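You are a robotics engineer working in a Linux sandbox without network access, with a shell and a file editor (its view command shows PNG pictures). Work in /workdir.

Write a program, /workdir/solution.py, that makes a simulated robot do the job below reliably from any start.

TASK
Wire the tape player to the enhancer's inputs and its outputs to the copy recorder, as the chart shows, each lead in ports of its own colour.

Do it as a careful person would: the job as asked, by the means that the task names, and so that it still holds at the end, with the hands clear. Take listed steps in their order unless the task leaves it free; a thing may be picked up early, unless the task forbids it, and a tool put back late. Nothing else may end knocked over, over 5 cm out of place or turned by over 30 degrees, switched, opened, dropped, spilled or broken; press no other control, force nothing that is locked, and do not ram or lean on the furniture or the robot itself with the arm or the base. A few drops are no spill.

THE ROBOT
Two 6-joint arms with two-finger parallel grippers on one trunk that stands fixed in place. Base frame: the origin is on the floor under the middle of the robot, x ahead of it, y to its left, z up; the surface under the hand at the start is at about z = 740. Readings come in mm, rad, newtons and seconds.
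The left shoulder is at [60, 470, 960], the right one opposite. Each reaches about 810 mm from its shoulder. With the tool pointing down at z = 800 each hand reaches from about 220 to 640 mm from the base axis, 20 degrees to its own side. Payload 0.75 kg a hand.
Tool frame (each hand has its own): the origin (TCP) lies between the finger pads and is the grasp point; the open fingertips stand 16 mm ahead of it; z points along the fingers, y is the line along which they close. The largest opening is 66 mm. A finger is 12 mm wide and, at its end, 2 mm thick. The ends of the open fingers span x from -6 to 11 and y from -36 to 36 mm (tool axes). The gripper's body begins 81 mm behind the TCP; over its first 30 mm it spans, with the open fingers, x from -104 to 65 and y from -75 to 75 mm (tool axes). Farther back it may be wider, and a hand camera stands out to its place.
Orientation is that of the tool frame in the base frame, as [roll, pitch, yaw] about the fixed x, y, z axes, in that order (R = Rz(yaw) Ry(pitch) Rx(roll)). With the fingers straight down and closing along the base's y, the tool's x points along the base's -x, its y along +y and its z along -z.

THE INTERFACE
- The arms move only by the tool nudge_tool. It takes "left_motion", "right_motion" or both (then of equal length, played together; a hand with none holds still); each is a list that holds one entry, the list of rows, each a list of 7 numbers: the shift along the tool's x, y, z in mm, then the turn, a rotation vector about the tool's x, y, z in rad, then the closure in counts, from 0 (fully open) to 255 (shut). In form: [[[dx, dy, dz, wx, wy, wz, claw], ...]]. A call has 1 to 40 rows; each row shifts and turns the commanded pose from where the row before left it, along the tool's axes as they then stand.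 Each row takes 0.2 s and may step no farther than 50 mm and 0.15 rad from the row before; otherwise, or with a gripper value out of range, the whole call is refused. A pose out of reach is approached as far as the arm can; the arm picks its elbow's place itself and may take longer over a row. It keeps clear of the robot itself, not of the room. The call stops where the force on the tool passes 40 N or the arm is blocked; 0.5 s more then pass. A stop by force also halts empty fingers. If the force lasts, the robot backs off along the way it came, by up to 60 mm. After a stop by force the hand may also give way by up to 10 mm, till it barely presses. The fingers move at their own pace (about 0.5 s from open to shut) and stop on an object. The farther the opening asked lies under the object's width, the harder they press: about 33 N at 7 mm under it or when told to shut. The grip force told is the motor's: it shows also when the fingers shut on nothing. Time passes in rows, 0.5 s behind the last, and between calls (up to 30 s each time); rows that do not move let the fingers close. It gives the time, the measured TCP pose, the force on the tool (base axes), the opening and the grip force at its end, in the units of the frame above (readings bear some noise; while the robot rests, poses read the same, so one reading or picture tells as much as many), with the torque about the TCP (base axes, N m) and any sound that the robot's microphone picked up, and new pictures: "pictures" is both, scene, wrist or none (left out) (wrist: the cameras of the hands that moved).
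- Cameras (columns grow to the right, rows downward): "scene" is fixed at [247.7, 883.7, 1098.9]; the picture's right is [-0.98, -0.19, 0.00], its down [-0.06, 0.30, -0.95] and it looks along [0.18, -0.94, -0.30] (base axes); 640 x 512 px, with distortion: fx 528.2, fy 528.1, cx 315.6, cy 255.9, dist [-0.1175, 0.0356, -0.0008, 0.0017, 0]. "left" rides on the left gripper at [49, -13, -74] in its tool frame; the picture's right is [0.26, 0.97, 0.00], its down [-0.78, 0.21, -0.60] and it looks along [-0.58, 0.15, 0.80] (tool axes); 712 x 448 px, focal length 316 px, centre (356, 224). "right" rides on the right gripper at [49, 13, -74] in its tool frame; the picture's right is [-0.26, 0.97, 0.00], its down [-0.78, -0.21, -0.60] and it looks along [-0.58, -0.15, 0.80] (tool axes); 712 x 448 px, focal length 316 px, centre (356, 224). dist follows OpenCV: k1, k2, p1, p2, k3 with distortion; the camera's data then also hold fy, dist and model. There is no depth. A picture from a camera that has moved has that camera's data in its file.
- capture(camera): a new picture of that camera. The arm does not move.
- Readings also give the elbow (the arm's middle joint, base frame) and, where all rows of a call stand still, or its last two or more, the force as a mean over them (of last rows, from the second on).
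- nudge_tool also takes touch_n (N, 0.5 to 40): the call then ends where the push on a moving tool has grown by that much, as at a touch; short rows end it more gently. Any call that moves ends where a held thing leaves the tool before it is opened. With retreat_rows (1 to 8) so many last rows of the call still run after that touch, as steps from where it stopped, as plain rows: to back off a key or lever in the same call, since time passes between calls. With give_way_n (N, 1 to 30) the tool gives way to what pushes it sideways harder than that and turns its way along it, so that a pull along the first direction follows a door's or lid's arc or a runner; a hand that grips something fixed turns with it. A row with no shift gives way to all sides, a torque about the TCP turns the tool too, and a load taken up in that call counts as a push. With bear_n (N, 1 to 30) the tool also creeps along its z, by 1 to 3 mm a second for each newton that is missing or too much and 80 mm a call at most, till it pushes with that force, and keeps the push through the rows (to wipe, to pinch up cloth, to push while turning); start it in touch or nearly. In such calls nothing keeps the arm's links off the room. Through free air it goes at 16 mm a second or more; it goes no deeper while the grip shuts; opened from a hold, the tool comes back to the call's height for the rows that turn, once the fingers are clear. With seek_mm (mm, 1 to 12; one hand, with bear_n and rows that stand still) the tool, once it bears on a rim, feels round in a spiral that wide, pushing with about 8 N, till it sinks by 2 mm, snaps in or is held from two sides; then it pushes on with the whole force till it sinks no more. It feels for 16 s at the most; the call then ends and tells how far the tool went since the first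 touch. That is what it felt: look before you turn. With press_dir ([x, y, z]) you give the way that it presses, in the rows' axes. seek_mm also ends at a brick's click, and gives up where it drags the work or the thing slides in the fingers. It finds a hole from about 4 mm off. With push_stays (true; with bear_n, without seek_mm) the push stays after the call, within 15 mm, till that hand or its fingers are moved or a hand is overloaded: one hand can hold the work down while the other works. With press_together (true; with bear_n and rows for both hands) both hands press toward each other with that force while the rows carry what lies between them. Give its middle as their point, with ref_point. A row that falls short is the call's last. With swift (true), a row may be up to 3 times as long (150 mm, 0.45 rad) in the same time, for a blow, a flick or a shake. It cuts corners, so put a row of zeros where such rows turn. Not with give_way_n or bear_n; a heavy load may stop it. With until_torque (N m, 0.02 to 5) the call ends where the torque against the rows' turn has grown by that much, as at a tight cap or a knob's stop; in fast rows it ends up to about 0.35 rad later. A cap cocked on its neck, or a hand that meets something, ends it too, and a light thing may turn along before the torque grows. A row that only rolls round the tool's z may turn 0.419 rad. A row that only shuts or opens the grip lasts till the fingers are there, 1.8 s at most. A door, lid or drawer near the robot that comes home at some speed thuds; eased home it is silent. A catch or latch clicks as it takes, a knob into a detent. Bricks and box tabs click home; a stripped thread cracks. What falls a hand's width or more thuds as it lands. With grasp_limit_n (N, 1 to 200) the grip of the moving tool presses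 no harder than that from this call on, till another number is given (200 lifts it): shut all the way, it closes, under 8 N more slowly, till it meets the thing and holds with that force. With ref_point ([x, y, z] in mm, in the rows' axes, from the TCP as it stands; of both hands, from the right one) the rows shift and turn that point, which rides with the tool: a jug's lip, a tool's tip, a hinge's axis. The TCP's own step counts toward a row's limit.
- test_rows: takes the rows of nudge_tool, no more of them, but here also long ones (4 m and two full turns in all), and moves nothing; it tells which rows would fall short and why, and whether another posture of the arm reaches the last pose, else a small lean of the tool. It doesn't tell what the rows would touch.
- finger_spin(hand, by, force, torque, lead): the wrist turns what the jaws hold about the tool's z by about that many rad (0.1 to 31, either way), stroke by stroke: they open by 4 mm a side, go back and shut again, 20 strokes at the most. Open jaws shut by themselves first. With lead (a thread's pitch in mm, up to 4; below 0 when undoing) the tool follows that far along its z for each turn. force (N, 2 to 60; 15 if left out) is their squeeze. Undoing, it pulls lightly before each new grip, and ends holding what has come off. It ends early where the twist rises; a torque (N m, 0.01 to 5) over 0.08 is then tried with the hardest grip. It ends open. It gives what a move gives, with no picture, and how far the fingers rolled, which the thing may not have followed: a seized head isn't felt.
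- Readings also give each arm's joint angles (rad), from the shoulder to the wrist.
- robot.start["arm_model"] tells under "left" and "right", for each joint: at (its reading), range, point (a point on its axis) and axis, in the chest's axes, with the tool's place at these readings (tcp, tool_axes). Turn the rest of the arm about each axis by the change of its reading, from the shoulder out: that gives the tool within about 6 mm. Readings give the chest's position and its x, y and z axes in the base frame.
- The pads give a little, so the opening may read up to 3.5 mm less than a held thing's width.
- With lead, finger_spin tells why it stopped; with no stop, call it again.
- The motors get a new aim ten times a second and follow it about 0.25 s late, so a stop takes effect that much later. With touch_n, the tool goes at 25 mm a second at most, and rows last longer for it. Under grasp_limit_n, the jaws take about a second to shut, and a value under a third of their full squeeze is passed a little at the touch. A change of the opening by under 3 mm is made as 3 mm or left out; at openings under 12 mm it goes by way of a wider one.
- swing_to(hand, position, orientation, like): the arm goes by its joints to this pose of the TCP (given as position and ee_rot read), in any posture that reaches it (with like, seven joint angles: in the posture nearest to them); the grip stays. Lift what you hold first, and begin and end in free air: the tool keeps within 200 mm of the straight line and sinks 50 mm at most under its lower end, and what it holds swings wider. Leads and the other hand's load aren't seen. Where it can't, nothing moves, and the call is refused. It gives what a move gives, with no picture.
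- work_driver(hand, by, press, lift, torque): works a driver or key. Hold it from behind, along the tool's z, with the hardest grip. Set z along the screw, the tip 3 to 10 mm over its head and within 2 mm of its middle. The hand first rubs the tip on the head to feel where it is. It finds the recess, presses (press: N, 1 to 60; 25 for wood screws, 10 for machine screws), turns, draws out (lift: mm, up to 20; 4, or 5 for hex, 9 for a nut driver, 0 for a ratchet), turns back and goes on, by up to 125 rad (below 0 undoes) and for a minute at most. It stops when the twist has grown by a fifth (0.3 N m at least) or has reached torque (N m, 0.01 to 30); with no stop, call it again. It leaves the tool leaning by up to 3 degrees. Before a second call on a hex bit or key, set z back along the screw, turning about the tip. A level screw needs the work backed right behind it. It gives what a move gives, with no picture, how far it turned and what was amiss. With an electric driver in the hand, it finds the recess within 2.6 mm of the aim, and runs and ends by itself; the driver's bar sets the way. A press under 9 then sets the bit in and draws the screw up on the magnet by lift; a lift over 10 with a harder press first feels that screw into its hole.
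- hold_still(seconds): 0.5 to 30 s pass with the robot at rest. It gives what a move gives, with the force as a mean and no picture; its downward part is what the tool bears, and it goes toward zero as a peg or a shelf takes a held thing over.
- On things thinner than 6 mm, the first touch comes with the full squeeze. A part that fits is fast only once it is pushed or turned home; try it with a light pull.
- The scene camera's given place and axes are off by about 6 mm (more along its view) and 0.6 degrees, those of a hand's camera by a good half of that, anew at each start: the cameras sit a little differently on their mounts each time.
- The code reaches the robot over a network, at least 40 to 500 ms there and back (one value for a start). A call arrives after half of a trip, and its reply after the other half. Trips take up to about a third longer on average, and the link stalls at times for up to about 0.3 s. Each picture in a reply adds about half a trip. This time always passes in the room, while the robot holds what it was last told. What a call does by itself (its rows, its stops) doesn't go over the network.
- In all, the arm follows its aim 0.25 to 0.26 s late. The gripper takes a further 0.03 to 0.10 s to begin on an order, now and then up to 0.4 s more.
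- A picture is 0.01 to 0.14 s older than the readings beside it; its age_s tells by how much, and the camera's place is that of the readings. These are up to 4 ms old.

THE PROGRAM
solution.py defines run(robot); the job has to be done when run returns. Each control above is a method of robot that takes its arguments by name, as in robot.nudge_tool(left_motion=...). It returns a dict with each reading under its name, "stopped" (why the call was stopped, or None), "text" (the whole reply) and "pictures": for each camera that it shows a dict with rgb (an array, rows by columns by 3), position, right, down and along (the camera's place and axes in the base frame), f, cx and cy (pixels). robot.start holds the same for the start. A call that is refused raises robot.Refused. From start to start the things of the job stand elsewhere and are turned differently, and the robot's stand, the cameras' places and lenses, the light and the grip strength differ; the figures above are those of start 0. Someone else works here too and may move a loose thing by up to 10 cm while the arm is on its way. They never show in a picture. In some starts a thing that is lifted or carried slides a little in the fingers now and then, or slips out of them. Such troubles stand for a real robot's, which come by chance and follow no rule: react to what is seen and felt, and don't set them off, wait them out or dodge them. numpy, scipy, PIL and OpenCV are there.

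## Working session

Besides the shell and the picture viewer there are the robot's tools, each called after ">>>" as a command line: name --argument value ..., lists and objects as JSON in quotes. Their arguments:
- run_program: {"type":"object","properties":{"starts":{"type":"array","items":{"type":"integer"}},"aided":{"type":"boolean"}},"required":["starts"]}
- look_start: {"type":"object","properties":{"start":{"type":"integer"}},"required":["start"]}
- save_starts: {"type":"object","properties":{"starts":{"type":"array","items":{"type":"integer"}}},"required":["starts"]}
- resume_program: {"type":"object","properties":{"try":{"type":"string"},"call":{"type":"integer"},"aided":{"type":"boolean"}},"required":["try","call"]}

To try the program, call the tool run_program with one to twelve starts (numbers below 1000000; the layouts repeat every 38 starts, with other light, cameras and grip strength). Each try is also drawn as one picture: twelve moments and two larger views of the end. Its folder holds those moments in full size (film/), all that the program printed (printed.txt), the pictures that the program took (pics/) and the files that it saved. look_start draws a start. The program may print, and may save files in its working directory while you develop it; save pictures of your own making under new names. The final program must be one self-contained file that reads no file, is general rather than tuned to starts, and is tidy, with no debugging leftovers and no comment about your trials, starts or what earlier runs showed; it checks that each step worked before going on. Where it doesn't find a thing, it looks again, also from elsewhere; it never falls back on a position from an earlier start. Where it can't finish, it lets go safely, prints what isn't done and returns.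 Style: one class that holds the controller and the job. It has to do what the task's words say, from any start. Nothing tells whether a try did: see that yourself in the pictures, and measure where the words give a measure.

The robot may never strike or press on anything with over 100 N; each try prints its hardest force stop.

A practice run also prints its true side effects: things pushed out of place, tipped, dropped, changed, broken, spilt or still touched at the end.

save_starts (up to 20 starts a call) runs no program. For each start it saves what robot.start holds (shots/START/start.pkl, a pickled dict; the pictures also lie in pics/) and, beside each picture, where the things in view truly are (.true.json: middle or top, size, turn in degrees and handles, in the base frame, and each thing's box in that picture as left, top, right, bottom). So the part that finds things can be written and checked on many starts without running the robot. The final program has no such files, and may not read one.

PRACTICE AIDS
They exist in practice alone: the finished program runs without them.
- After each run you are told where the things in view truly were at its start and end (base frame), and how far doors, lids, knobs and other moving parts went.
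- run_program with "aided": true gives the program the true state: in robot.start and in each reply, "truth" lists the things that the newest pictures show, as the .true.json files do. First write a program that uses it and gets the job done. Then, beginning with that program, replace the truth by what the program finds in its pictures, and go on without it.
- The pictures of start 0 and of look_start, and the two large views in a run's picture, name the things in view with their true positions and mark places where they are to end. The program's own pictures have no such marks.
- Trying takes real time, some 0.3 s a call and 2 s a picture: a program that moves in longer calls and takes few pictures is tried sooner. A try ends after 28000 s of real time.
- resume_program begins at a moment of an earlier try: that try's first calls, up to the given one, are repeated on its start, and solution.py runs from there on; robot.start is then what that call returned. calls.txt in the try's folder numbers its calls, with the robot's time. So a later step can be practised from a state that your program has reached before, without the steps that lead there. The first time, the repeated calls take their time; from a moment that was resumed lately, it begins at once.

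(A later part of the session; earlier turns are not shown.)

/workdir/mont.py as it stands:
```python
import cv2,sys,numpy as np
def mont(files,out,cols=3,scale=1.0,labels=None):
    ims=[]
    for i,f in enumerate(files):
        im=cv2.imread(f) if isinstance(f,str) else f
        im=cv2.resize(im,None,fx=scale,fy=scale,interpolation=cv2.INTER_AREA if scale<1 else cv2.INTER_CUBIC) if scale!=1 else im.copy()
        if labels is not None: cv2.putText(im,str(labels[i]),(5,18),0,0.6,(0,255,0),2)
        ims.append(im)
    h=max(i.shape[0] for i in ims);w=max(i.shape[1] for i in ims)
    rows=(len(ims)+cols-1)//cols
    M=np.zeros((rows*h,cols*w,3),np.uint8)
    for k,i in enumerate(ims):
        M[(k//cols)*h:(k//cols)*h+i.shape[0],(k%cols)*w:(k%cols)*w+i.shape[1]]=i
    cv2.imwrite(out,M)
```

View /workdir/v/a.png

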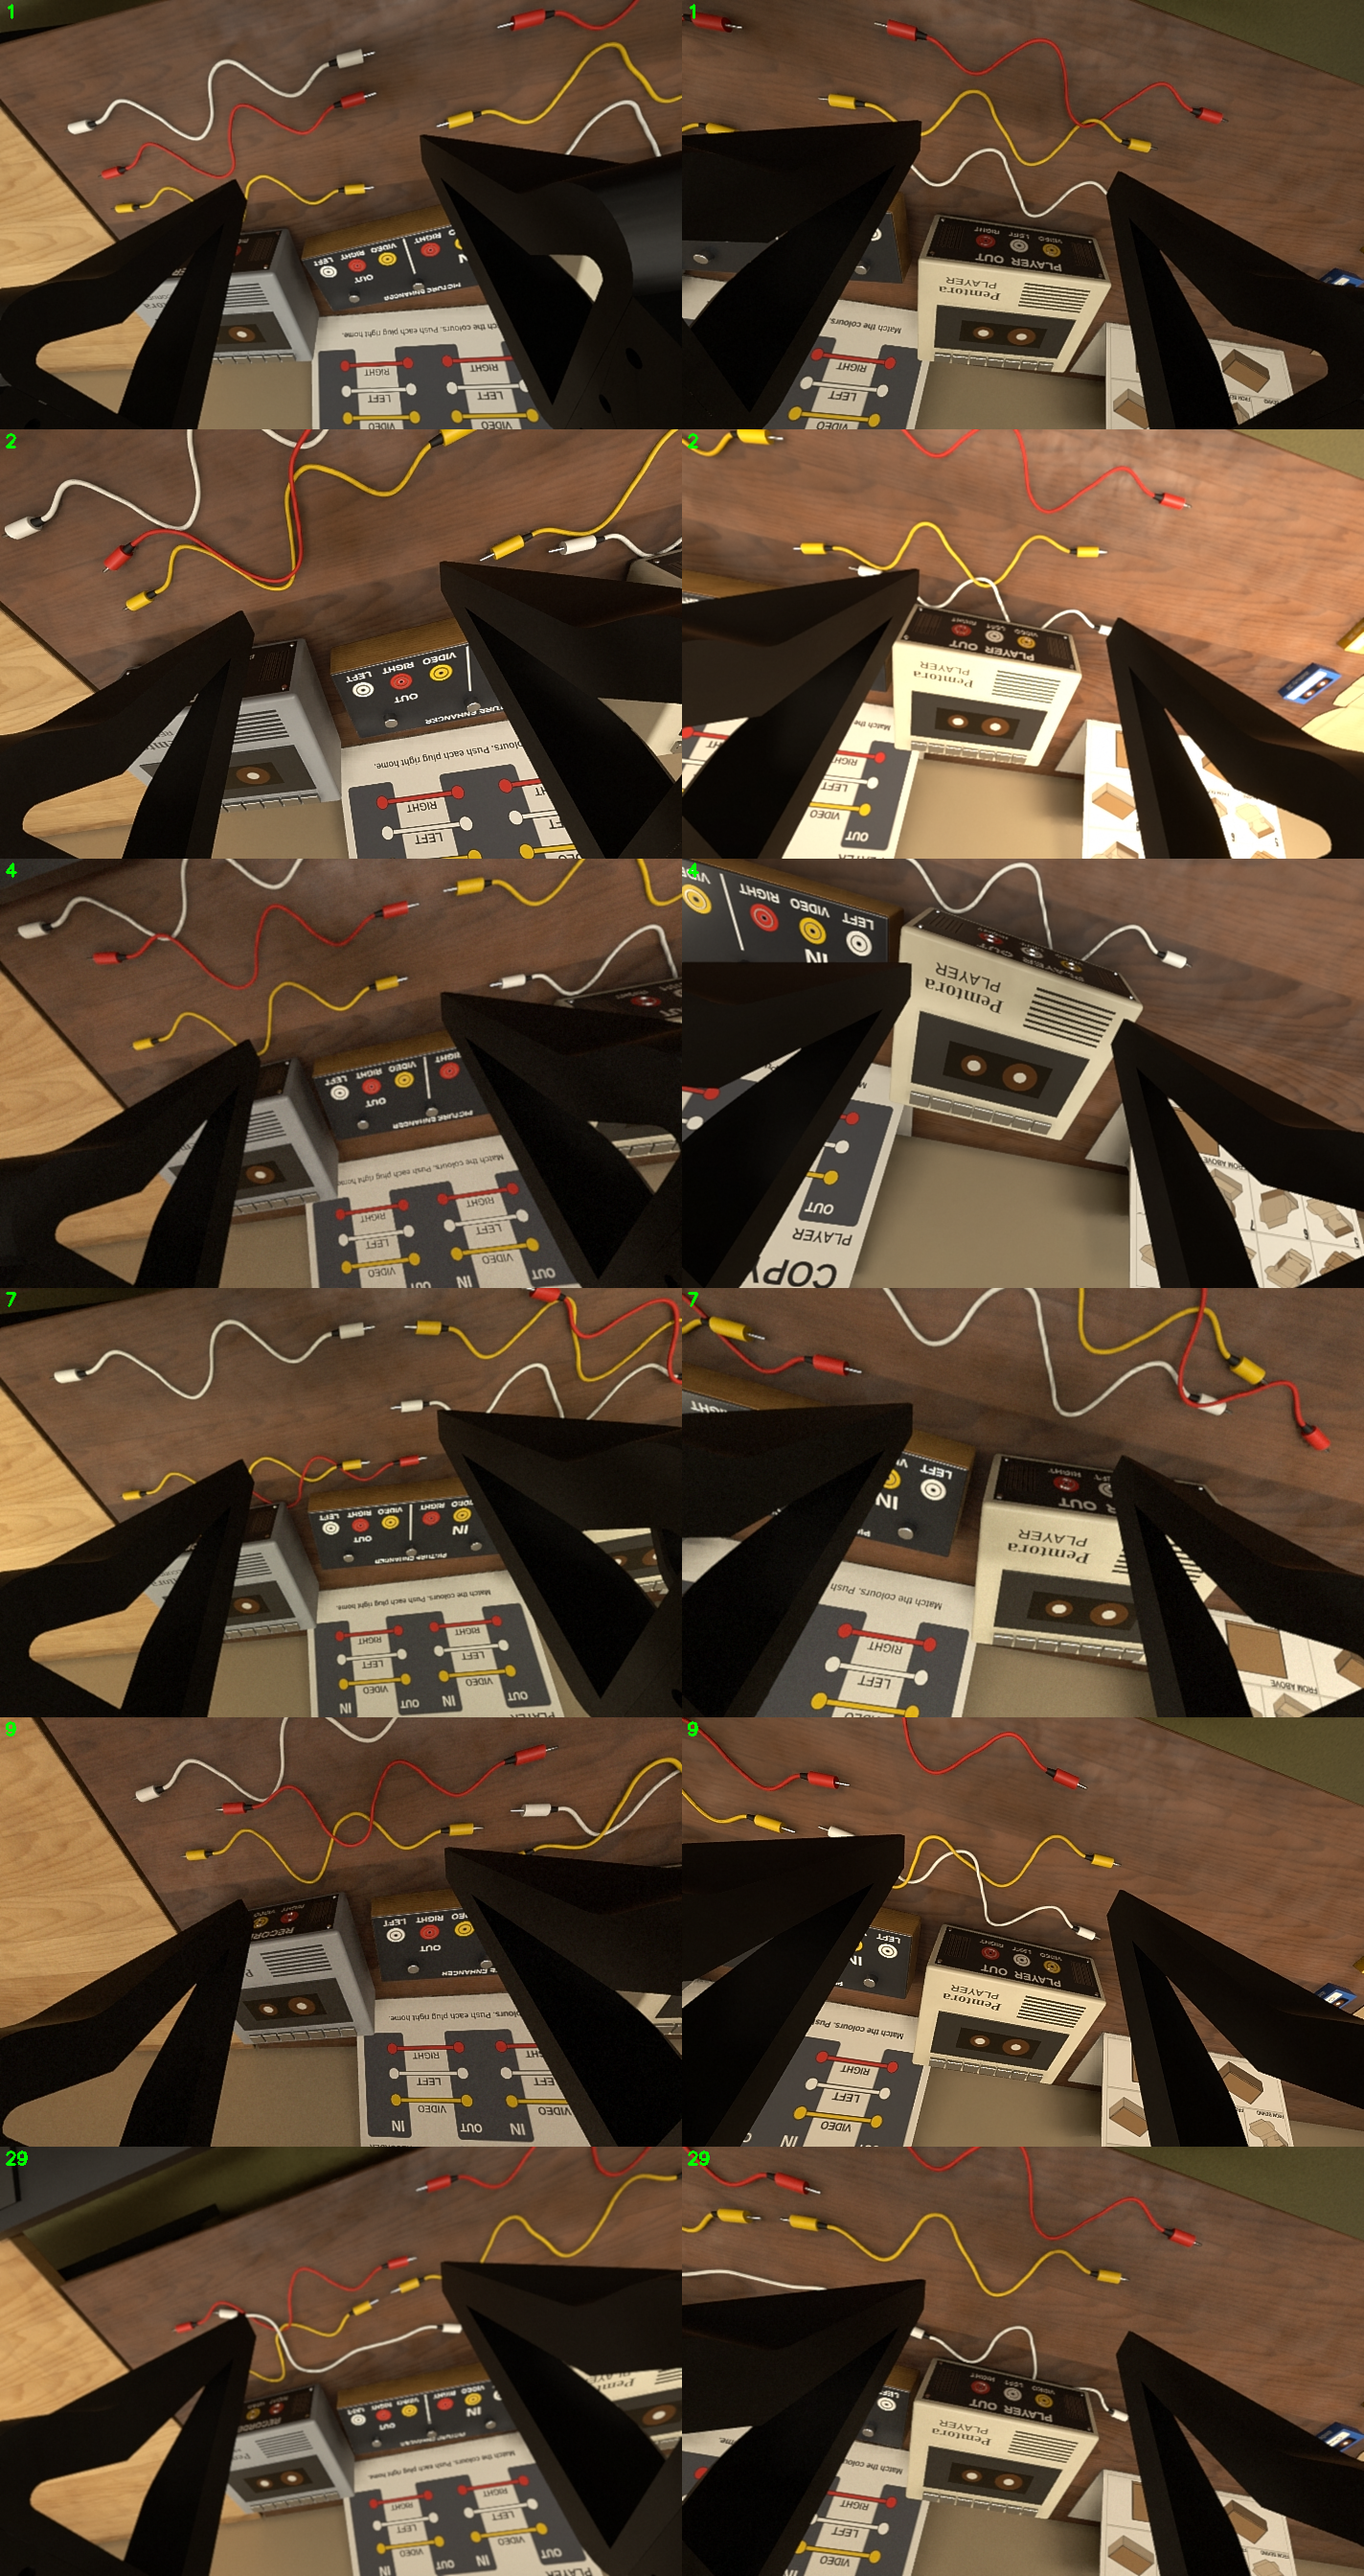

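```bash
cd /workdir; cat > solution.py <<'E'
import numpy as np, pickle, time, os, sys
from scipy.spatial.transform import Rotation as Ro
LOG=[]
def Rm(e): return Ro.from_euler('xyz',e).as_matrix()
def tool(yaw,tilt):
    # tilt>0: fingers lean toward heading yaw
    return Ro.from_euler('z',yaw,degrees=True).as_matrix()@Ro.from_euler('y',-tilt,degrees=True).as_matrix()@np.diag([-1.,1,-1])
def run(robot):
    print(os.getcwd(), os.listdir('.'), os.path.exists('/workdir/mont.py'), sys.version)
    st=[robot.start]
    cmd={h:(np.array(robot.start[h+'_position']),Rm(robot.start[h+'_ee_rot'])) for h in ('left','right')}
    def go(h,p,R,claw=0,pic='wrist',step=30):
        p0,R0=cmd[h]; p=np.array(p,float)
        rv=Ro.from_matrix(R0.T@R).as_rotvec()
        n=int(max(1,np.ceil(np.linalg.norm(p-p0)/step),np.ceil(np.linalg.norm(rv)/0.12)))
        rows=[]
        for i in range(n):
            Ri=R0@Ro.from_rotvec(rv*i/n).as_matrix()
            rows.append([*map(float,Ri.T@(p-p0)/n),*map(float,rv/n),claw])
        t=time.time()
        r=robot.nudge_tool(**{h+'_motion':[rows]},pictures=pic)
        cmd[h]=(p,R)
        print(h,n,'t',r['t'],'real %.1f'%(time.time()-t),'err',np.round(np.array(r[h+'_position'])-p,1),np.round(np.degrees(Ro.from_matrix(Rm(r[h+'_ee_rot'])@R.T).as_rotvec()),1),r[h+'_contact_force'],r[h+'_grip_width'],r['stopped'])
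        LOG.append((h,p,R,r))
        return r
    r=go('right',[330,-300,1000],tool(0,0))
    print(r['text']); print(r.keys())
    go('left',[400,230,950],tool(0,0))
    go('left',[450,230,850],tool(0,20))
    go('left',[490,230,800],tool(0,45))
    go('left',[490,230,800],tool(0,45),claw=200)
    go('left',[450,200,800],tool(0,45),claw=200)
    go('left',[450,200,920],tool(0,0))
    go('left',[540,30,900],tool(0,0))
    go('left',[580,30,850],tool(0,0))
    go('left',[540,-30,900],tool(-20,20))
    go('left',[350,250,1000],tool(0,0))
    go('right',[400,-260,950],tool(0,0))
    go('right',[450,-260,850],tool(0,20))
    go('right',[490,-260,800],tool(0,45))
    go('right',[450,-200,920],tool(0,0))
    go('right',[580,-80,850],tool(0,0))
    go('right',[400,-200,950],tool(0,0))
    go('right',[460,-30,830],tool(0,0))
    go('right',[460,-30,790],tool(0,0))
    pickle.dump((robot.start,LOG),open('log.pkl','wb'))
E
```

```text
(no output)
```

>>> run_program --starts '[0]' --aided true

```text
start 0: the program ran to its end; ended at 32 s after 19 calls; force stops 0; side effects: none; picture: runs/004_start0/film.png
truly, at the start (base frame, mm): red lead middle [351.0, 226.0, 742.0]; red plug middle [351.0, 399.0, 746.0], turned 165.0 degrees; red plug middle [337.0, 52.0, 746.0], turned 166.0 degrees; yellow lead middle [467.0, 239.0, 743.0]; yellow plug middle [503.0, 405.0, 746.0], turned 169.0 degrees; yellow plug middle [416.0, 72.0, 746.0], turned 177.0 degrees; white lead middle [462.0, 213.0, 743.0]; white plug middle [431.0, 380.0, 746.0], turned -1.0 degrees; white plug middle [495.0, 39.0, 746.0], turned -177.0 degrees; white lead middle [324.0, -284.0, 742.0]; white plug middle [321.0, -110.0, 746.0], turned 11.0 degrees; white plug middle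 [314.0, -458.0, 746.0], turned 11.0 degrees; red lead middle [390.0, -225.0, 743.0]; red plug middle [399.0, -50.0, 746.0], turned 7.0 degrees; red plug middle [367.0, -397.0, 746.0], turned -7.0 degrees; yellow lead middle [463.0, -177.0, 742.0]
truly, at the end (base frame, mm): red lead middle [351.0, 226.0, 742.0]; red plug middle [351.0, 399.0, 746.0], turned 165.0 degrees; red plug middle [337.0, 52.0, 746.0], turned 166.0 degrees; yellow lead middle [467.0, 239.0, 743.0]; yellow plug middle [503.0, 405.0, 746.0], turned 169.0 degrees; yellow plug middle [416.0, 72.0, 746.0], turned 177.0 degrees; white lead middle [462.0, 213.0, 743.0]; white plug middle [431.0, 380.0, 746.0], turned -1.0 degrees; white plug middle [495.0, 39.0, 746.0], turned -177.0 degrees; white lead middle [324.0, -284.0, 742.0]; white plug middle [321.0, -110.0, 746.0], turned 11.0 degrees; white plug middle [314.0, -458.0, 746.0], turned 11.0 degrees; red lead middle [390.0, -225.0, 743.0]; red plug middle [399.0, -50.0, 746.0], turned 7.0 degrees; red plug middle [367.0, -397.0, 746.0], turned -7.0 degrees; yellow lead middle [463.0, -177.0, 742.0]
.8, 1247.0]
right_position: [330.4, -297.1, 999.9]
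right_ee_rot: [3.136, -0.007, -3.14]
right_contact_force: [3.2, 3.1, 0.8]
right_moment: [-0.04, 0.07, -0.05]
right_grip_width: 66.1
right_grasp_force: 0.1
right_joint angles: [0.564, -0.101, 0.0, 1.89, 0.009, 1.358, 0.56]
right_elbow: [84.2, -454.8, 1264.1]
right joints allow a turn about the tool's z of: [2.443, -3.491]
chest position: [-0.0, 0.2, 960.2]
chest axes: [[1.0, 0.0, 0.0], [0.0, 1.0, 0.0], [0.0, 0.0, 1.0]]
dict_keys(['stopped', 'text', 't', 'left_position', 'left_ee_rot', 'left_contact_force', 'left_moment', 'left_grip_width', 'left_grasp_force', 'left_joint angles', 'left_elbow', 'right_position', 'right_ee_rot', 'right_contact_force', 'right_moment', 'right_grip_width', 'right_grasp_force', 'right_joint angles', 'right_elbow', "right joints allow a turn about the tool's z of", 'chest position', 'chest axes', 'truth', 'pictures'])
left 3 t 3.5 real 1.5 err [ 0.1 -3.6  4.4] [-0.3 -0.5  0.1] [1.6, -0.8, 1.9] 66.1 None
left 4 t 5.0 real 2.8 err [3.  0.8 3.6] [-0.6 -0.1  0.3] [1.3, 0.5, 2.2] 66.1 None
left 4 t 6.5 real 2.7 err [5.9 0.8 5.5] [-1.  -0.1  0.8] [1.1, -0.6, 2.3] 66.1 None
left 1 t 7.7 real 1.4 err [ 6.5 -0.1  5.2] [-0.7 -0.5  0.3] [0.9, -0.8, 2.2] 14.3 None
left 2 t 8.8 real 1.9 err [ 2.9  0.9 -3. ] [ 0.1  0.2 -0.2] [3.7, -3.4, -2.4] 14.3 None
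left 7 t 10.9 real 2.2 err [-0.9 -0.2 -1.2] [ 0.1 -0.2 -0.1] [-5.8, 3.6, -0.3] 66.1 None
left 7 t 12.6 real 2.4 err [-29.5  62.6  10.6] [-0.2 -0.3 -0.3] [-3.3, 2.0, 0.3] 66.1 None
left 3 t 13.5 real 1.6 err [-69.8  62.5  52.9] [ 0.2  0.2 -0.3] [-3.8, 4.5, 0.7] 66.1 None
left 5 t 15.2 real 2.8 err [-73.4  61.2  40.4] [1.1 0.9 0.3] [6.7, -10.3, 0.9] 66.1 None
left 12 t 18.2 real 2.6 err [-72.5  59.1  52.4] [-0.3 -0.6 -0.1] [3.3, -1.9, 2.2] 66.1 None
right 4 t 19.7 real 1.8 err [-5.1  0.7  0.7] [ 0.3  0.3 -0. ] [-4.8, -3.2, -0.6] 66.1 None
right 4 t 21.1 real 1.5 err [0.6 0.8 5.9] [ 0.8  0.  -0.1] [0.3, 0.5, 1.3] 66.1 None
right 4 t 22.6 real 1.6 err [2.8 1.8 4.4] [ 1.4 -0.  -0.5] [0.9, -0.1, 2.4] 66.1 None
right 7 t 24.8 real 2.2 err [-3.3 -0.5 -0.1] [ 0.2 -0.1  0.1] [-6.4, -3.7, -1.4] 66.1 None
right 7 t 26.5 real 3.2 err [-40.4 -40.5  25.3] [0.3 0.4 0.2] [-4.4, -3.9, 1.0] 66.1 None
right 8 t 28.9 real 2.5 err [-40.1 -37.4  21.3] [0.4 0.3 0.1] [5.7, 2.3, 0.0] 66.1 None
right 8 t 31.2 real 2.4 err [-43.8 -40.2  25.2] [0.1 0.3 0.3] [-6.1, -7.5, 0.0] 66.1 None
right 2 t 32.3 real 1.5 err [-40.5 -36.3  31.1] [ 0.6 -0.2  0.2] [1.3, 0.3, 2.0] 66.1 None
```

```bash
cd /workdir; ls runs/004_start0 runs/004_start0/pics | head -60; head -c 1200 runs/004_start0/printed.txt; cat runs/004_start0/calls.txt | cut -c1-200 | head -5; python3 -c "
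import pickle
s,L=pickle.load(open('runs/004_start0/log.pkl','rb'))
print(L[7][3]['text'])
print(L[8][3]['text'])
from mont import *
import glob
f=sorted(glob.glob('runs/004_start0/pics/*left.png'))
print(f)
mont(f[1:10],'v/a.png',3,0.9,range(1,10))
"
```

```text
runs/004_start0:
calls.txt
film
film.png
log.pkl
pics
printed.txt
solution.py

runs/004_start0/pics:
000_left.json
000_left.png
000_right.json
000_right.png
000_scene.json
000_scene.png
001_right.json
001_right.png
002_left.json
002_left.png
003_left.json
003_left.png
005_left.json
005_left.png
006_left.json
006_left.png
007_left.json
007_left.png
008_left.json
008_left.png
010_left.json
010_left.png
011_left.json
011_left.png
012_left.json
012_left.png
013_left.json
013_left.png
015_right.json
015_right.png
016_right.json
016_right.png
017_right.json
017_right.png
018_right.json
018_right.png
020_right.json
020_right.png
021_right.json
021_right.png
022_right.json
022_right.png
024_right.json
024_right.png
/workdir/runs/004_start0 ['.link', 'solution.py', 'printed.txt', 'pics'] True 3.13.15 (main, Aug  5 2026, 12:25:43) [GCC 15.3.0]
right 7 t 2.2 real 3.4 err [ 0.4  2.9 -0.1] [0.3 0.4 0.1] [3.2, 3.1, 0.8] 66.1 None
t: 2.2
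left_position: [363.0, 207.3, 1025.3]
left_ee_rot: [3.128, -0.014, 3.138]
left_contact_force: [1.2, -0.8, 1.0]
left_moment: [-0.01, 0.01, -0.03]
left_grip_width: 66.1
left_grasp_force: 0.1
left_joint angles: [0.716, 0.159, 0.0, 1.485, 0.0, 1.518, 0.71]
left_elbow: [140.2, 399.8, 1247.0]
right_position: [330.4, -297.1, 999.9]
right_ee_rot: [3.136, -0.007, -3.14]
right_contact_force: [3.2, 3.1, 0.8]
right_moment: [-0.04, 0.07, -0.05]
right_grip_width: 66.1
right_grasp_force: 0.1
right_joint angles: [0.564, -0.101, 0.0, 1.89, 0.009, 1.358, 0.56]
right_elbow: [84.2, -454.8, 1264.1]
right joints allow a turn about the tool's z of: [2.443, -3.491]
chest position: [-0.0, 0.2, 960.2]
chest axes: [[1.0, 0.0, 0.0], [0.0, 1.0, 0.0], [0.0, 0.0, 1.0]]
dict_keys(['stopped', 'text', 't', 'left_position', 'left_ee_rot', 'left_contact_force', 'left_moment', 'left_grip_width', 'left_grasp_force', 'left_joint angles', 'left_elbow', 'right_position', 'right_ee_rot', 'right_contact_forc1 2.2 s nudge_tool
2 3.5 s nudge_tool
3 5.0 s nudge_tool
4 6.5 s nudge_tool
5 7.7 s nudge_tool
t: 12.6
left_position: [510.5, 92.6, 910.6]
left_ee_rot: [-3.138, 0.005, 3.136]
left_contact_force: [-3.3, 2.0, 0.3]
left_moment: [-0.06, -0.08, -0.04]
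left_grip_width: 66.1
left_grasp_force: 0.1
left_joint angles: [0.698, 1.086, 0.0, 0.272, 0.0, 1.778, 0.691]
left_elbow: [285.1, 281.9, 1047.1]
left hand out of reach, approached as far as the arm can: row 5 (row 5: the arm is stretched; short by 13.0 mm and 0.0 rad)
right_position: [329.7, -297.7, 999.9]
right_ee_rot: [3.136, -0.005, -3.142]
right_contact_force: [2.7, 1.9, 0.4]
right_moment: [0.0, 0.05, 0.0]
right_grip_width: 66.1
right_grasp_force: 0.1
right_joint angles: [0.564, -0.106, 0.0, 1.894, 0.007, 1.354, 0.56]
right_elbow: [83.2, -454.9, 1265.0]
left joints allow a turn about the tool's z of: [3.665, -2.269]
chest position: [-0.0, 0.2, 960.2]
chest axes: [[1.0, 0.0, 0.0], [0.0, 1.0, 0.0], [0.0, 0.0, 1.0]]
t: 13.5
left_position: [510.2, 92.5, 902.9]
left_ee_rot: [3.138, -0.004, 3.136]
left_contact_force: [-3.8, 4.5, 0.7]
left_moment: [-0.02, -0.02, -0.03]
left_grip_width: 66.1
left_grasp_force: 0.0
left_joint angles: [0.698, 1.105, 0.0, 0.26, 0.0, 1.782, 0.691]
left_elbow: [286.1, 281.1, 1042.0]
left hand out of reach, approached as far as the arm can: row 1 (row 1: the arm is stretched; short by 19.0 mm and 0.0 rad)
right_position: [329.7, -297.8, 999.9]
right_ee_rot: [3.136, -0.005, -3.142]
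right_contact_force: [3.5, 1.6, -0.2]
right_moment: [-0.02, 0.01, 0.01]
right_grip_width: 66.1
right_grasp_force: 0.1
right_joint angles: [0.564, -0.106, 0.0, 1.895, 0.007, 1.354, 0.56]
right_elbow: [83.2, -454.9, 1265.0]
left joints allow a turn about the tool's z of: [3.665, -2.269]
chest position: [-0.0, 0.2, 960.2]
chest axes: [[1.0, 0.0, 0.0], [0.0, 1.0, 0.0], [0.0, 0.0, 1.0]]
['runs/004_start0/pics/000_left.png', 'runs/004_start0/pics/002_left.png', 'runs/004_start0/pics/003_left.png', 'runs/004_start0/pics/005_left.png', 'runs/004_start0/pics/006_left.png', 'runs/004_start0/pics/007_left.png', 'runs/004_start0/pics/008_left.png', 'runs/004_start0/pics/010_left.png', 'runs/004_start0/pics/011_left.png', 'runs/004_start0/pics/012_left.png', 'runs/004_start0/pics/013_left.png']
```

View /workdir/v/a.png

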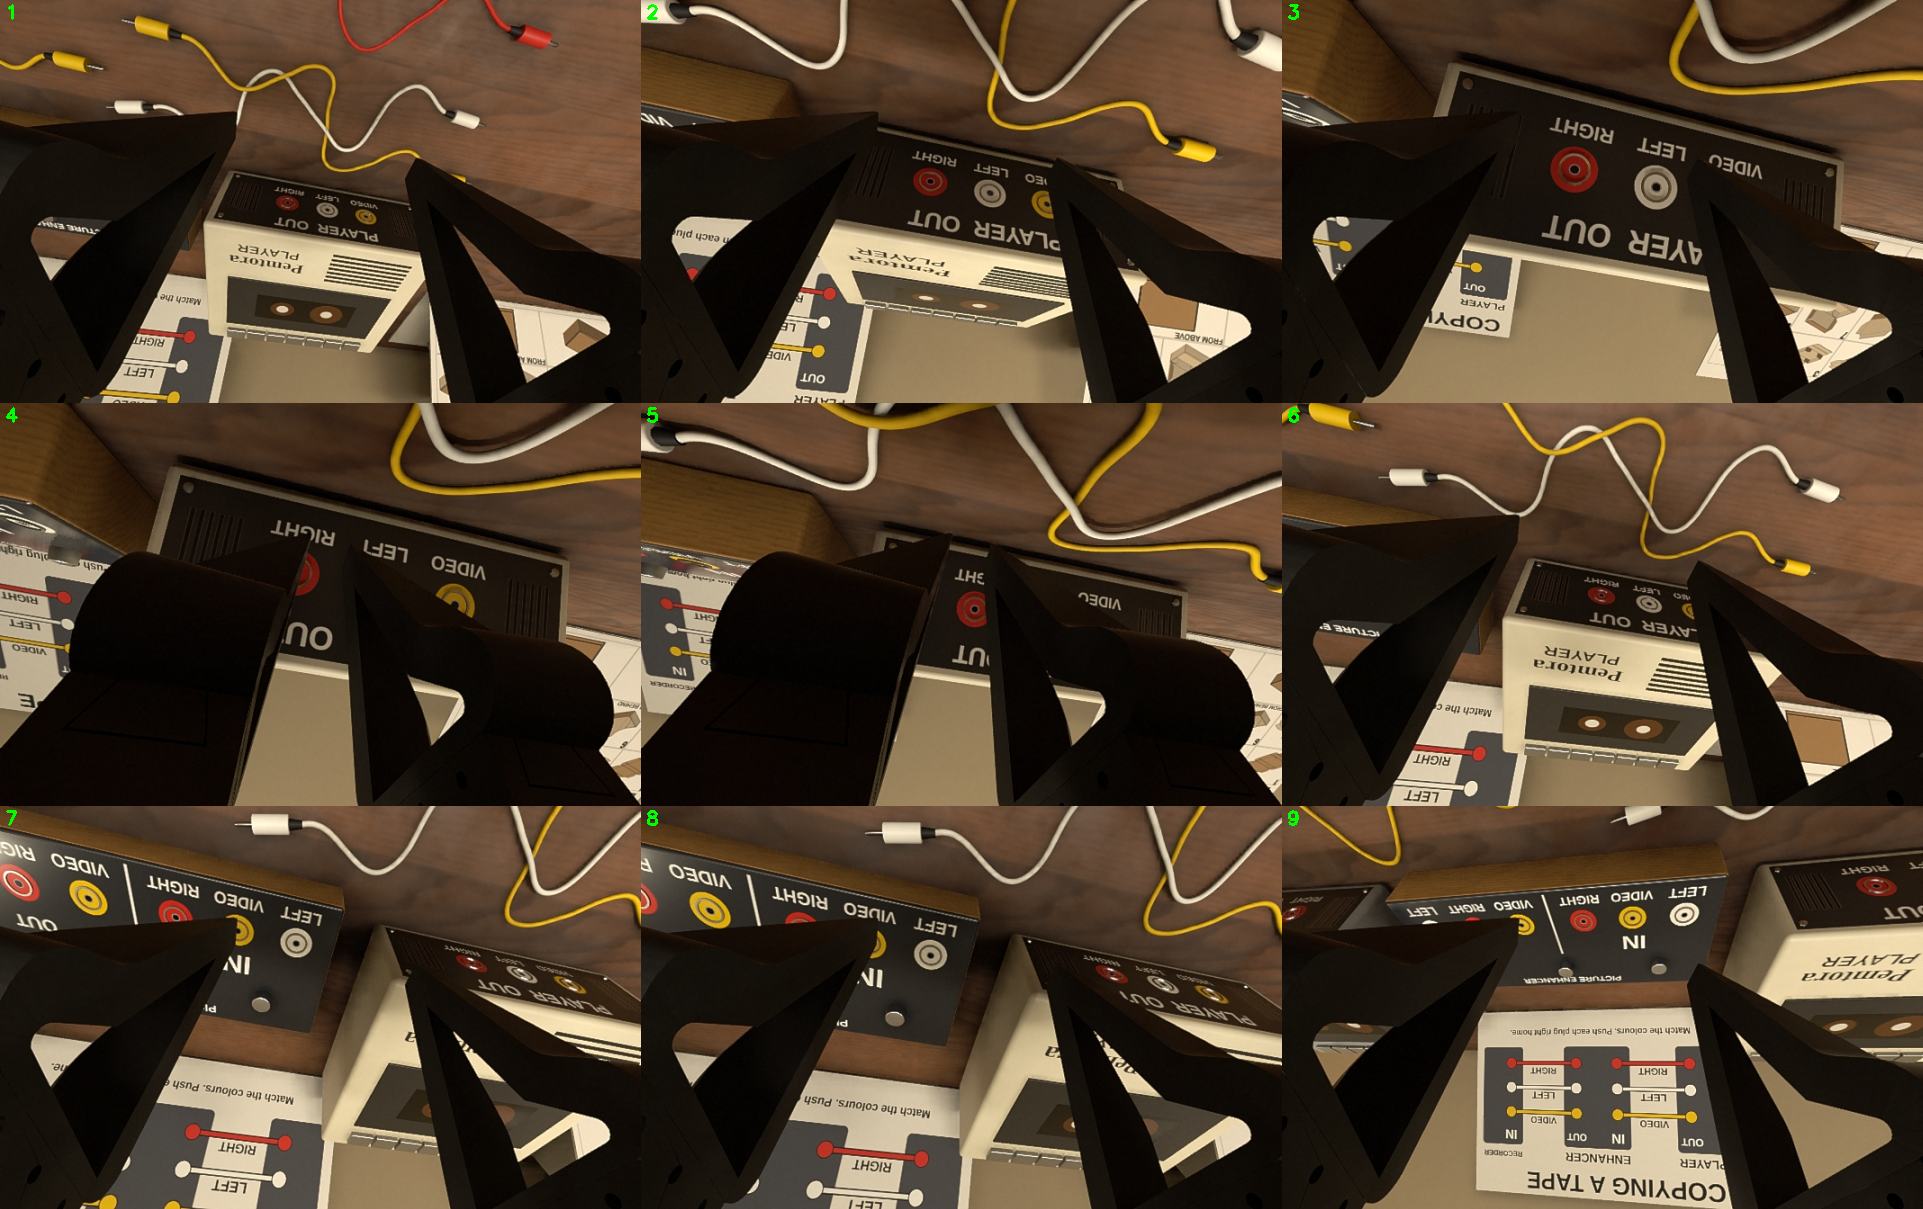

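```bash
cd /workdir; python3 -c "
from mont import *
import glob
f=sorted(glob.glob('runs/004_start0/pics/*right.png'))
mont([f[i] for i in (2,3,4,6,8,9)],'v/a.png',3,0.9,(2,3,4,6,8,9))
a=cv2.imread('runs/004_start0/pics/005_left.png')[120:280,280:480]
b=cv2.imread('runs/004_start0/pics/010_left.png')[0:160,200:400]
g=lambda x:(255*(x/255.)**0.6).astype('uint8')
mont([g(a),g(b)],'v/b.png',2,4)
"
```

```text
(no output)
```

View /workdir/v/a.png

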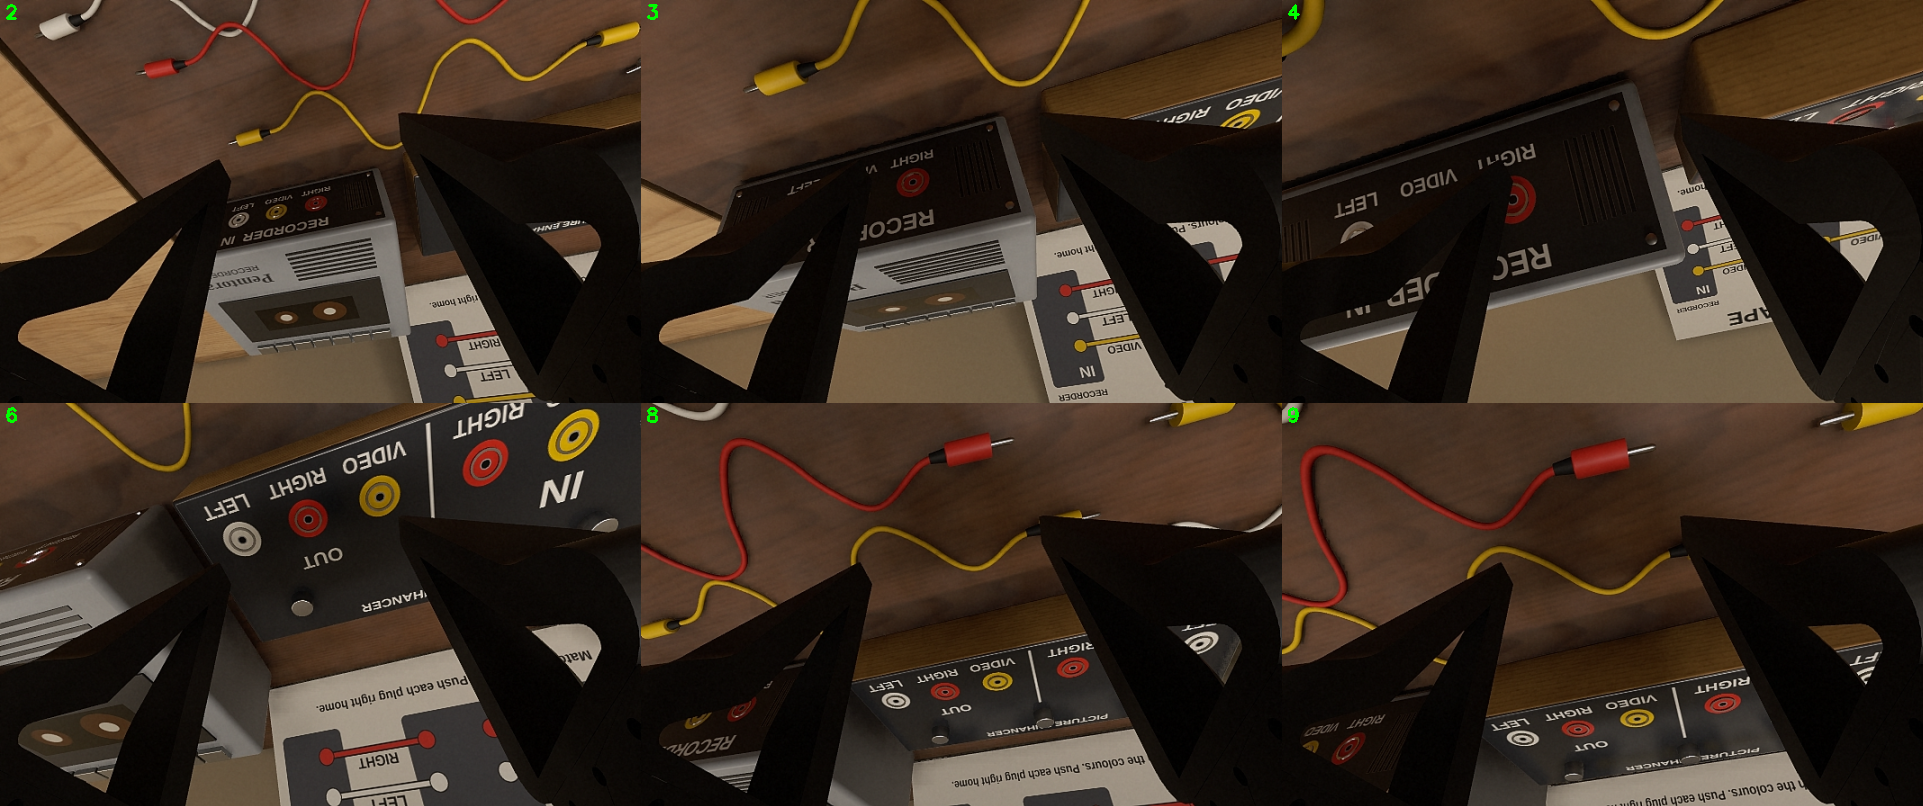

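View /workdir/v/b.png

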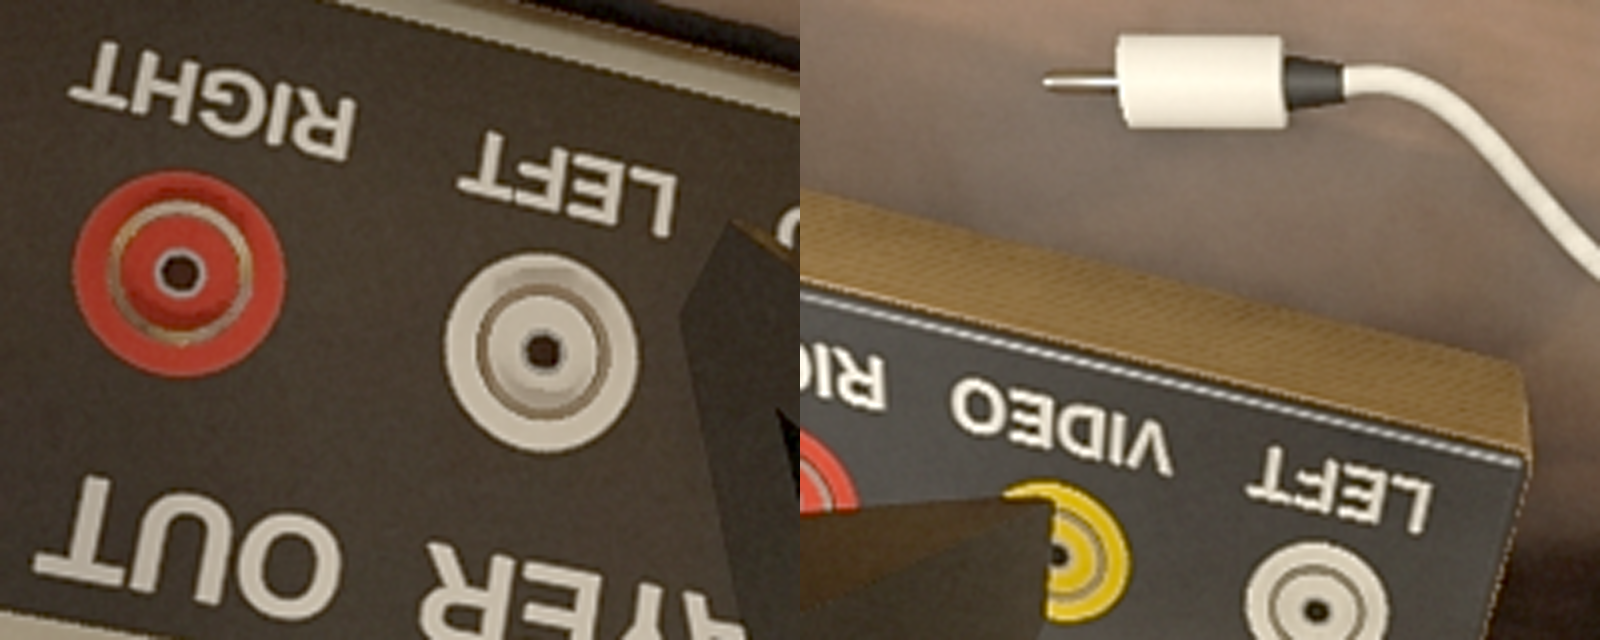

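```bash
cd /workdir; cat > kin.py <<'E'
import numpy as np
from scipy.spatial.transform import Rotation as Ro
def Rm(e): return Ro.from_euler('xyz',e).as_matrix()
def rot(v): return Ro.from_rotvec(v).as_matrix()
def tool(yaw,tilt):
    return Ro.from_euler('z',yaw,degrees=True).as_matrix()@Ro.from_euler('y',-tilt,degrees=True).as_matrix()@np.diag([-1.,1,-1])
IDX=[0,1,3,4,5,6]
def axrot(a,t):
    K=np.array([[0,-a[2],a[1]],[a[2],0,-a[0]],[-a[1],a[0],0]])
    return np.eye(3)+np.sin(t)*K+(1-np.cos(t))*K@K
class Kin:
    def __init__(s,start,h):
        m=start['arm_model'][h]
        s.at=np.array(m['at'])[IDX]; s.rng=np.array(m['range'])[IDX]
        c=np.array([0,0,960.])
        s.pt=np.array(m['point'])[IDX]+c; s.ax=np.array(m['axis'])[IDX]; s.ax/=np.linalg.norm(s.ax,axis=1)[:,None]
        s.tcp=np.array(m['tcp'])+c; s.R=Ro.from_matrix(np.array(m['tool_axes']).T).as_matrix()
    def fk(s,q,full=False):
        R=np.eye(3);t=np.zeros(3);P=[];A=[]
        for i in range(6):
            P.append(R@s.pt[i]+t);A.append(R@s.ax[i])
            Ri=axrot(s.ax[i],q[i]-s.at[i])
            t=t+R@(s.pt[i]-Ri@s.pt[i]);R=R@Ri
        p=R@s.tcp+t
        if full: return p,R@s.R,np.array(P),np.array(A)
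        return p,R@s.R
    def jac(s,q):
        p,R,P,A=s.fk(q,True)
        return p,R,np.vstack([np.cross(A,p-P).T,A.T])
    def ik(s,p,R,q0,it=40):
        q=np.array(q0,float)
        W=np.array([1,1,1,200,200,200.])
        for _ in range(it):
            pp,RR,J=s.jac(q)
            e=np.r_[p-pp,Ro.from_matrix(R@RR.T).as_rotvec()]*W
            if np.linalg.norm(e)<0.02: return q,True
            J=J*W[:,None]
            dq=np.linalg.solve(J.T@J+25*np.eye(6),J.T@e)
            dq*=min(1,0.4/np.abs(dq).max())
            q=np.clip(q+dq,s.rng[:,0],s.rng[:,1])
        return q,np.linalg.norm(e)<0.5
E
python3 -c "
import pickle
from kin import *
np.set_printoptions(precision=2,suppress=True,linewidth=150)
s,L=pickle.load(open('runs/004_start0/log.pkl','rb'))
for h,p,R,r in L:
    k=Kin(s,h); q=np.array(r[h+'_joint angles'])[IDX]
    pp,RR=k.fk(q)
    qc,ok=k.ik(p,R,q)
    Rr=Rm(r[h+'_ee_rot']);c=r['pictures'][h]
    print(h,pp-r[h+'_position'],np.degrees(Ro.from_matrix(RR@Rr.T).as_rotvec()),ok,np.degrees(qc-q), Rr.T@(c['position']-r[h+'_position']))
print((Rr.T@np.array([c['right'],c['down'],c['along']]).T).round(4).tolist())
"

```

```text
right [-0.19  0.03 -0.04] [-0.06  0.08 -0.02] True [-0.13 -0.5   0.52 -0.49 -0.29  0.05] [ 48.61  14.3  -75.08]
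left [ 0.23  0.13 -0.04] [-0.    0.02  0.07] True [-0.37  0.19  0.59  0.02 -0.19 -0.54] [ 48.15 -11.74 -74.07]
left [-0.35  0.09 -0.51] [-0.02  0.14  0.08] True [ 0.5   0.23  0.35 -0.89 -0.11  0.74] [ 48.12 -11.58 -74.37]
left [-0.03  0.1  -0.39] [ 0.06  0.06 -0.02] True [ 0.7   0.38  0.83 -1.55  0.56  1.2 ] [ 47.87 -11.9  -73.81]
left [ 0.23 -0.08  0.29] [-0.06 -0.    0.  ] True [ 0.64  0.26  0.83 -0.23  0.44  0.4 ] [ 48.01 -11.58 -73.9 ]
left [-0.07 -1.    0.59] [-0.03 -0.11 -0.15] True [ 0.41 -0.53  0.42  0.62  0.42  0.05] [ 48.21 -11.7  -73.86]
left [-0.49 -0.12 -0.1 ] [ 0.05  0.11 -0.03] True [-0.21  0.12 -0.46  0.2   0.35 -0.15] [ 48.28 -11.86 -74.11]
left [-0.26 -0.28  0.18] [-0.   -0.   -0.04] False [ 2.51 -3.34  9.33  0.02 -7.42  2.87] [ 48.47 -11.84 -74.2 ]
left [-0.08 -0.08  0.23] [-0.01 -0.03 -0.04] False [  0.24  -3.78  10.02   0.02 -12.97   0.59] [ 48.23 -11.7  -74.35]
left [ 0.68  0.4  -0.25] [ 0.05 -0.07  0.12] False [ -1.59  28.4  -45.84   1.79  14.77  -4.92] [ 48.43 -11.88 -74.21]
left [-0.39  0.09 -0.01] [ 0.05 -0.03 -0.1 ] True [  0.56  19.14 -10.29   0.14  -8.21   0.74] [ 48.34 -11.49 -74.32]
right [-0.11  0.24 -0.38] [-0.1   0.03  0.08] True [-0.33  0.62 -0.81 -0.37  0.03 -0.16] [ 48.68  14.3  -74.88]
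right [-0.    0.21  0.59] [-0.   -0.09  0.07] True [ 0.24  0.85  0.16 -1.36 -0.28  1.22] [ 48.27  14.1  -75.03]
right [ 0.2  -0.24  0.3 ] [ 0.01 -0.12 -0.  ] True [ 0.33  0.53  0.38 -0.31  0.77 -0.48] [ 48.21  13.97 -74.73]
right [ 0.1  -0.48  0.01] [-0.   -0.04  0.  ] True [-0.09  0.77 -1.29 -0.08  0.76  0.03] [ 48.63  13.75 -74.95]
right [-0.18 -0.01 -0.54] [-0.09  0.1  -0.06] False [ 0.94 -5.39  8.53 -0.49 -8.52  1.01] [ 48.78  14.4  -75.38]
right [-0.17  0.23  0.47] [ 0.   -0.02  0.13] True [  0.86  11.07 -11.28  -0.48   0.23   1.21] [ 48.86  14.17 -75.26]
right [ 0.01 -0.24 -0.14] [-0.01 -0.04  0.01] True [ -0.47  20.5  -34.69  -0.25  14.08  -0.06] [ 48.6   13.99 -74.84]
right [ 0.14 -0.34 -0.4 ] [-0.06 -0.01 -0.07] True [ -0.47  19.27 -31.82  -0.25  13.07  -0.23] [ 48.73  14.07 -74.9 ]
[[-0.2569, -0.7744, -0.5781], [0.9664, -0.2057, -0.154], [0.0003, -0.5983, 0.8013]]
```

```bash
cd /workdir; cat > dev.py <<'E'
import numpy as np, pickle, time
from kin import *
HOME={'left':np.array([0.5,0.1,1.5,0,1.5,0.5]),'right':np.array([0.5,0.1,1.5,0,1.5,0.5])}
class Dev:
    def __init__(s,robot):
        s.rb=robot; s.r=robot.start; s.log=[]
        s.k={h:Kin(robot.start,h) for h in ('left','right')}
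        s.cmd={h:(np.array(robot.start[h+'_position']),Rm(robot.start[h+'_ee_rot'])) for h in s.k}
        s.claw={h:0 for h in s.k}
    def q(s,h): return np.array(s.r[h+'_joint angles'])[IDX]
    def pose(s,h): return np.array(s.r[h+'_position']),Rm(s.r[h+'_ee_rot'])
    def rows(s,h,poses,claw=None):
        if claw is not None: s.claw[h]=claw
        p0,R0=s.cmd[h]; rows=[]
        for p,R in poses:
            rows.append([*map(float,R0.T@(p-p0)),*map(float,Ro.from_matrix(R0.T@R).as_rotvec()),int(s.claw[h])]); p0,R0=p,R
        s.cmd[h]=(p0,R0)
        return rows
    def send(s,h,rows,pic='none',tag='',**kw):
        for i in range(0,len(rows),40):
            s.r=s.rb.nudge_tool(**{h+'_motion':[rows[i:i+40]]},pictures=pic if i+40>=len(rows) else 'none',**kw)
        s.log.append(dict(h=h,cmd=s.cmd[h],r=s.r,tag=tag))
        p,R=s.pose(h)
        extra=[l for l in s.r['text'].split('\n') if not any(l.startswith(a) for a in ('t:','left_','right_','chest','left joints allow','right joints allow'))]
        print(len(s.log),tag,h,'t',s.r['t'],'p',p.round(1),'err',np.round(p-s.cmd[h][0],1),np.round(np.degrees(Ro.from_matrix(R@s.cmd[h][1].T).as_rotvec()),1),'F',s.r[h+'_contact_force'],'w',s.r[h+'_grip_width'],s.r['stopped'],extra)
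        return s.r
    def line(s,h,p,R=None,claw=None,step=30,**kw):
        p0,R0=s.cmd[h]; p=np.array(p,float); R=R0 if R is None else R
        rv=Ro.from_matrix(R0.T@R).as_rotvec()
        n=int(max(1,np.ceil(np.linalg.norm(p-p0)/step),np.ceil(np.linalg.norm(rv)/0.12)))
        return s.send(h,s.rows(h,[(p0+(p-p0)*i/n,R0@rot(rv*i/n)) for i in range(1,n+1)],claw),**kw)
    def joint(s,h,q,claw=None,**kw):
        k=s.k[h]; q0,_=k.ik(*s.cmd[h],s.q(h))
        n=int(np.ceil(max(np.abs(q-q0).max()/0.12,1)))
        while True:
            P=[k.fk(q0+(q-q0)*i/n) for i in range(n+1)]
            if all(np.linalg.norm(a[0]-b[0])<40 and Ro.from_matrix(a[1].T@b[1]).magnitude()<0.14 for a,b in zip(P,P[1:])): break
            n+=1
        return s.send(h,s.rows(h,P[1:],claw),**kw)
    def save(s): pickle.dump((s.rb.start,s.log),open('log.pkl','wb'))
E
cat > solution.py <<'E'
import sys; sys.path.insert(0,'/workdir')
from dev import *
def run(robot):
    d=Dev(robot); rng=np.random.default_rng(int(robot.start['left_position'][0]))
    try:
        for h,sg in (('right',-1),('left',1)):
            d.joint(h,np.array([-0.3,-0.2,1.7,0,1.6,-0.3]))
        for h,sg in (('left',1),('right',-1)):
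            k=d.k[h]; n=0
            d.joint(h,HOME[h],pic='wrist')
            while n<32:
                T=np.array([rng.uniform(400,580),sg*rng.uniform(-20,350),750])
                yaw=rng.uniform(-110,110) if n%2 else rng.uniform(-40,40); tilt=rng.uniform(-25,45)
                R=tool(yaw,tilt); cam=R@np.array([-0.85,0,0.8]); cam=R@np.array([-0.4,0,0.9]); 
                p=T-cam*rng.uniform(100,230)
                if p[2]<870 or p[0]>540: continue
                q,ok=k.ik(p,R,HOME[h])
                if not ok or q[4]<0.35 or q[2]<0.45 or abs(q[3])>1.4 or abs(q[5])>2.7: continue
                q0=d.q(h)
                if min(k.fk(q0+(q-q0)*a)[0][2] for a in np.linspace(0,1,10))<855: continue
                d.joint(h,q,pic='wrist'); n+=1
            d.joint(h,HOME[h])
            d.joint(h,np.array([-0.3,-0.2,1.7,0,1.6,-0.3]))
    finally: d.save()
E
python3 -c "
import pickle
from kin import *
np.set_printoptions(precision=2,suppress=True,linewidth=150)
for s in range(0,38,4):
    r=pickle.load(open(f'shots/{s}/start.pkl','rb'))
    o=[]
    for h in ('left','right'):
        Rr=Rm(r[h+'_ee_rot']);c=r['pictures'][h]
        o+=[Rr.T@(c['position']-r[h+'_position']),Rr.T@c['along']*100]
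    print(s,*o)
print(Kin(r,'left').fk(np.array([-0.3,-0.2,1.7,0,1.6,-0.3])),Kin(r,'right').fk(np.array([-0.3,-0.2,1.7,0,1.6,-0.3])))
"
```

```text
0 [ 48.24 -11.96 -74.11] [-57.77  15.29  80.17] [ 48.55  14.2  -74.89] [-57.82 -15.31  80.13]
4 [ 47.65 -13.69 -74.4 ] [-57.75  15.16  80.22] [ 47.23  12.56 -75.16] [-57.7  -15.34  80.21]
8 [ 48.59 -11.77 -74.05] [-57.66  15.16  80.29] [ 48.95  14.35 -75.13] [-57.71 -15.39  80.2 ]
12 [ 49.97 -13.53 -73.75] [-57.72  15.29  80.23] [ 49.21  11.7  -75.11] [-57.84 -15.26  80.14]
16 [ 48.19 -12.01 -74.24] [-57.77  15.3   80.18] [ 48.36  13.9  -74.76] [-57.66 -15.31  80.26]
20 [ 48.12 -11.72 -74.13] [-57.62  15.29  80.29] [ 48.6   14.3  -74.93] [-57.61 -15.29  80.29]
24 [ 49.64 -13.02 -73.97] [-57.67  15.34  80.25] [ 49.48  12.46 -74.77] [-57.61 -15.13  80.33]
28 [ 49.08 -13.77 -74.07] [-57.64  15.24  80.29] [ 48.57  11.86 -74.55] [-57.67 -15.35  80.24]
32 [ 49.19 -14.52 -74.31] [-57.63  15.16  80.3 ] [ 48.64  11.5  -74.95] [-57.76 -15.31  80.19]
36 [ 47.27 -13.13 -74.37] [-57.6   15.32  80.29] [ 46.98  12.9  -75.1 ] [-57.82 -15.25  80.15]
(array([ 352.73,  560.57, 1087.48]), array([[-1.  , -0.  ,  0.04],
       [-0.  ,  1.  ,  0.01],
       [-0.04,  0.01, -1.  ]])) (array([ 352.72, -560.5 , 1087.54]), array([[-1.  ,  0.  ,  0.04],
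       [ 0.  ,  1.  , -0.01],
       [-0.04, -0.01, -1.  ]]))
```

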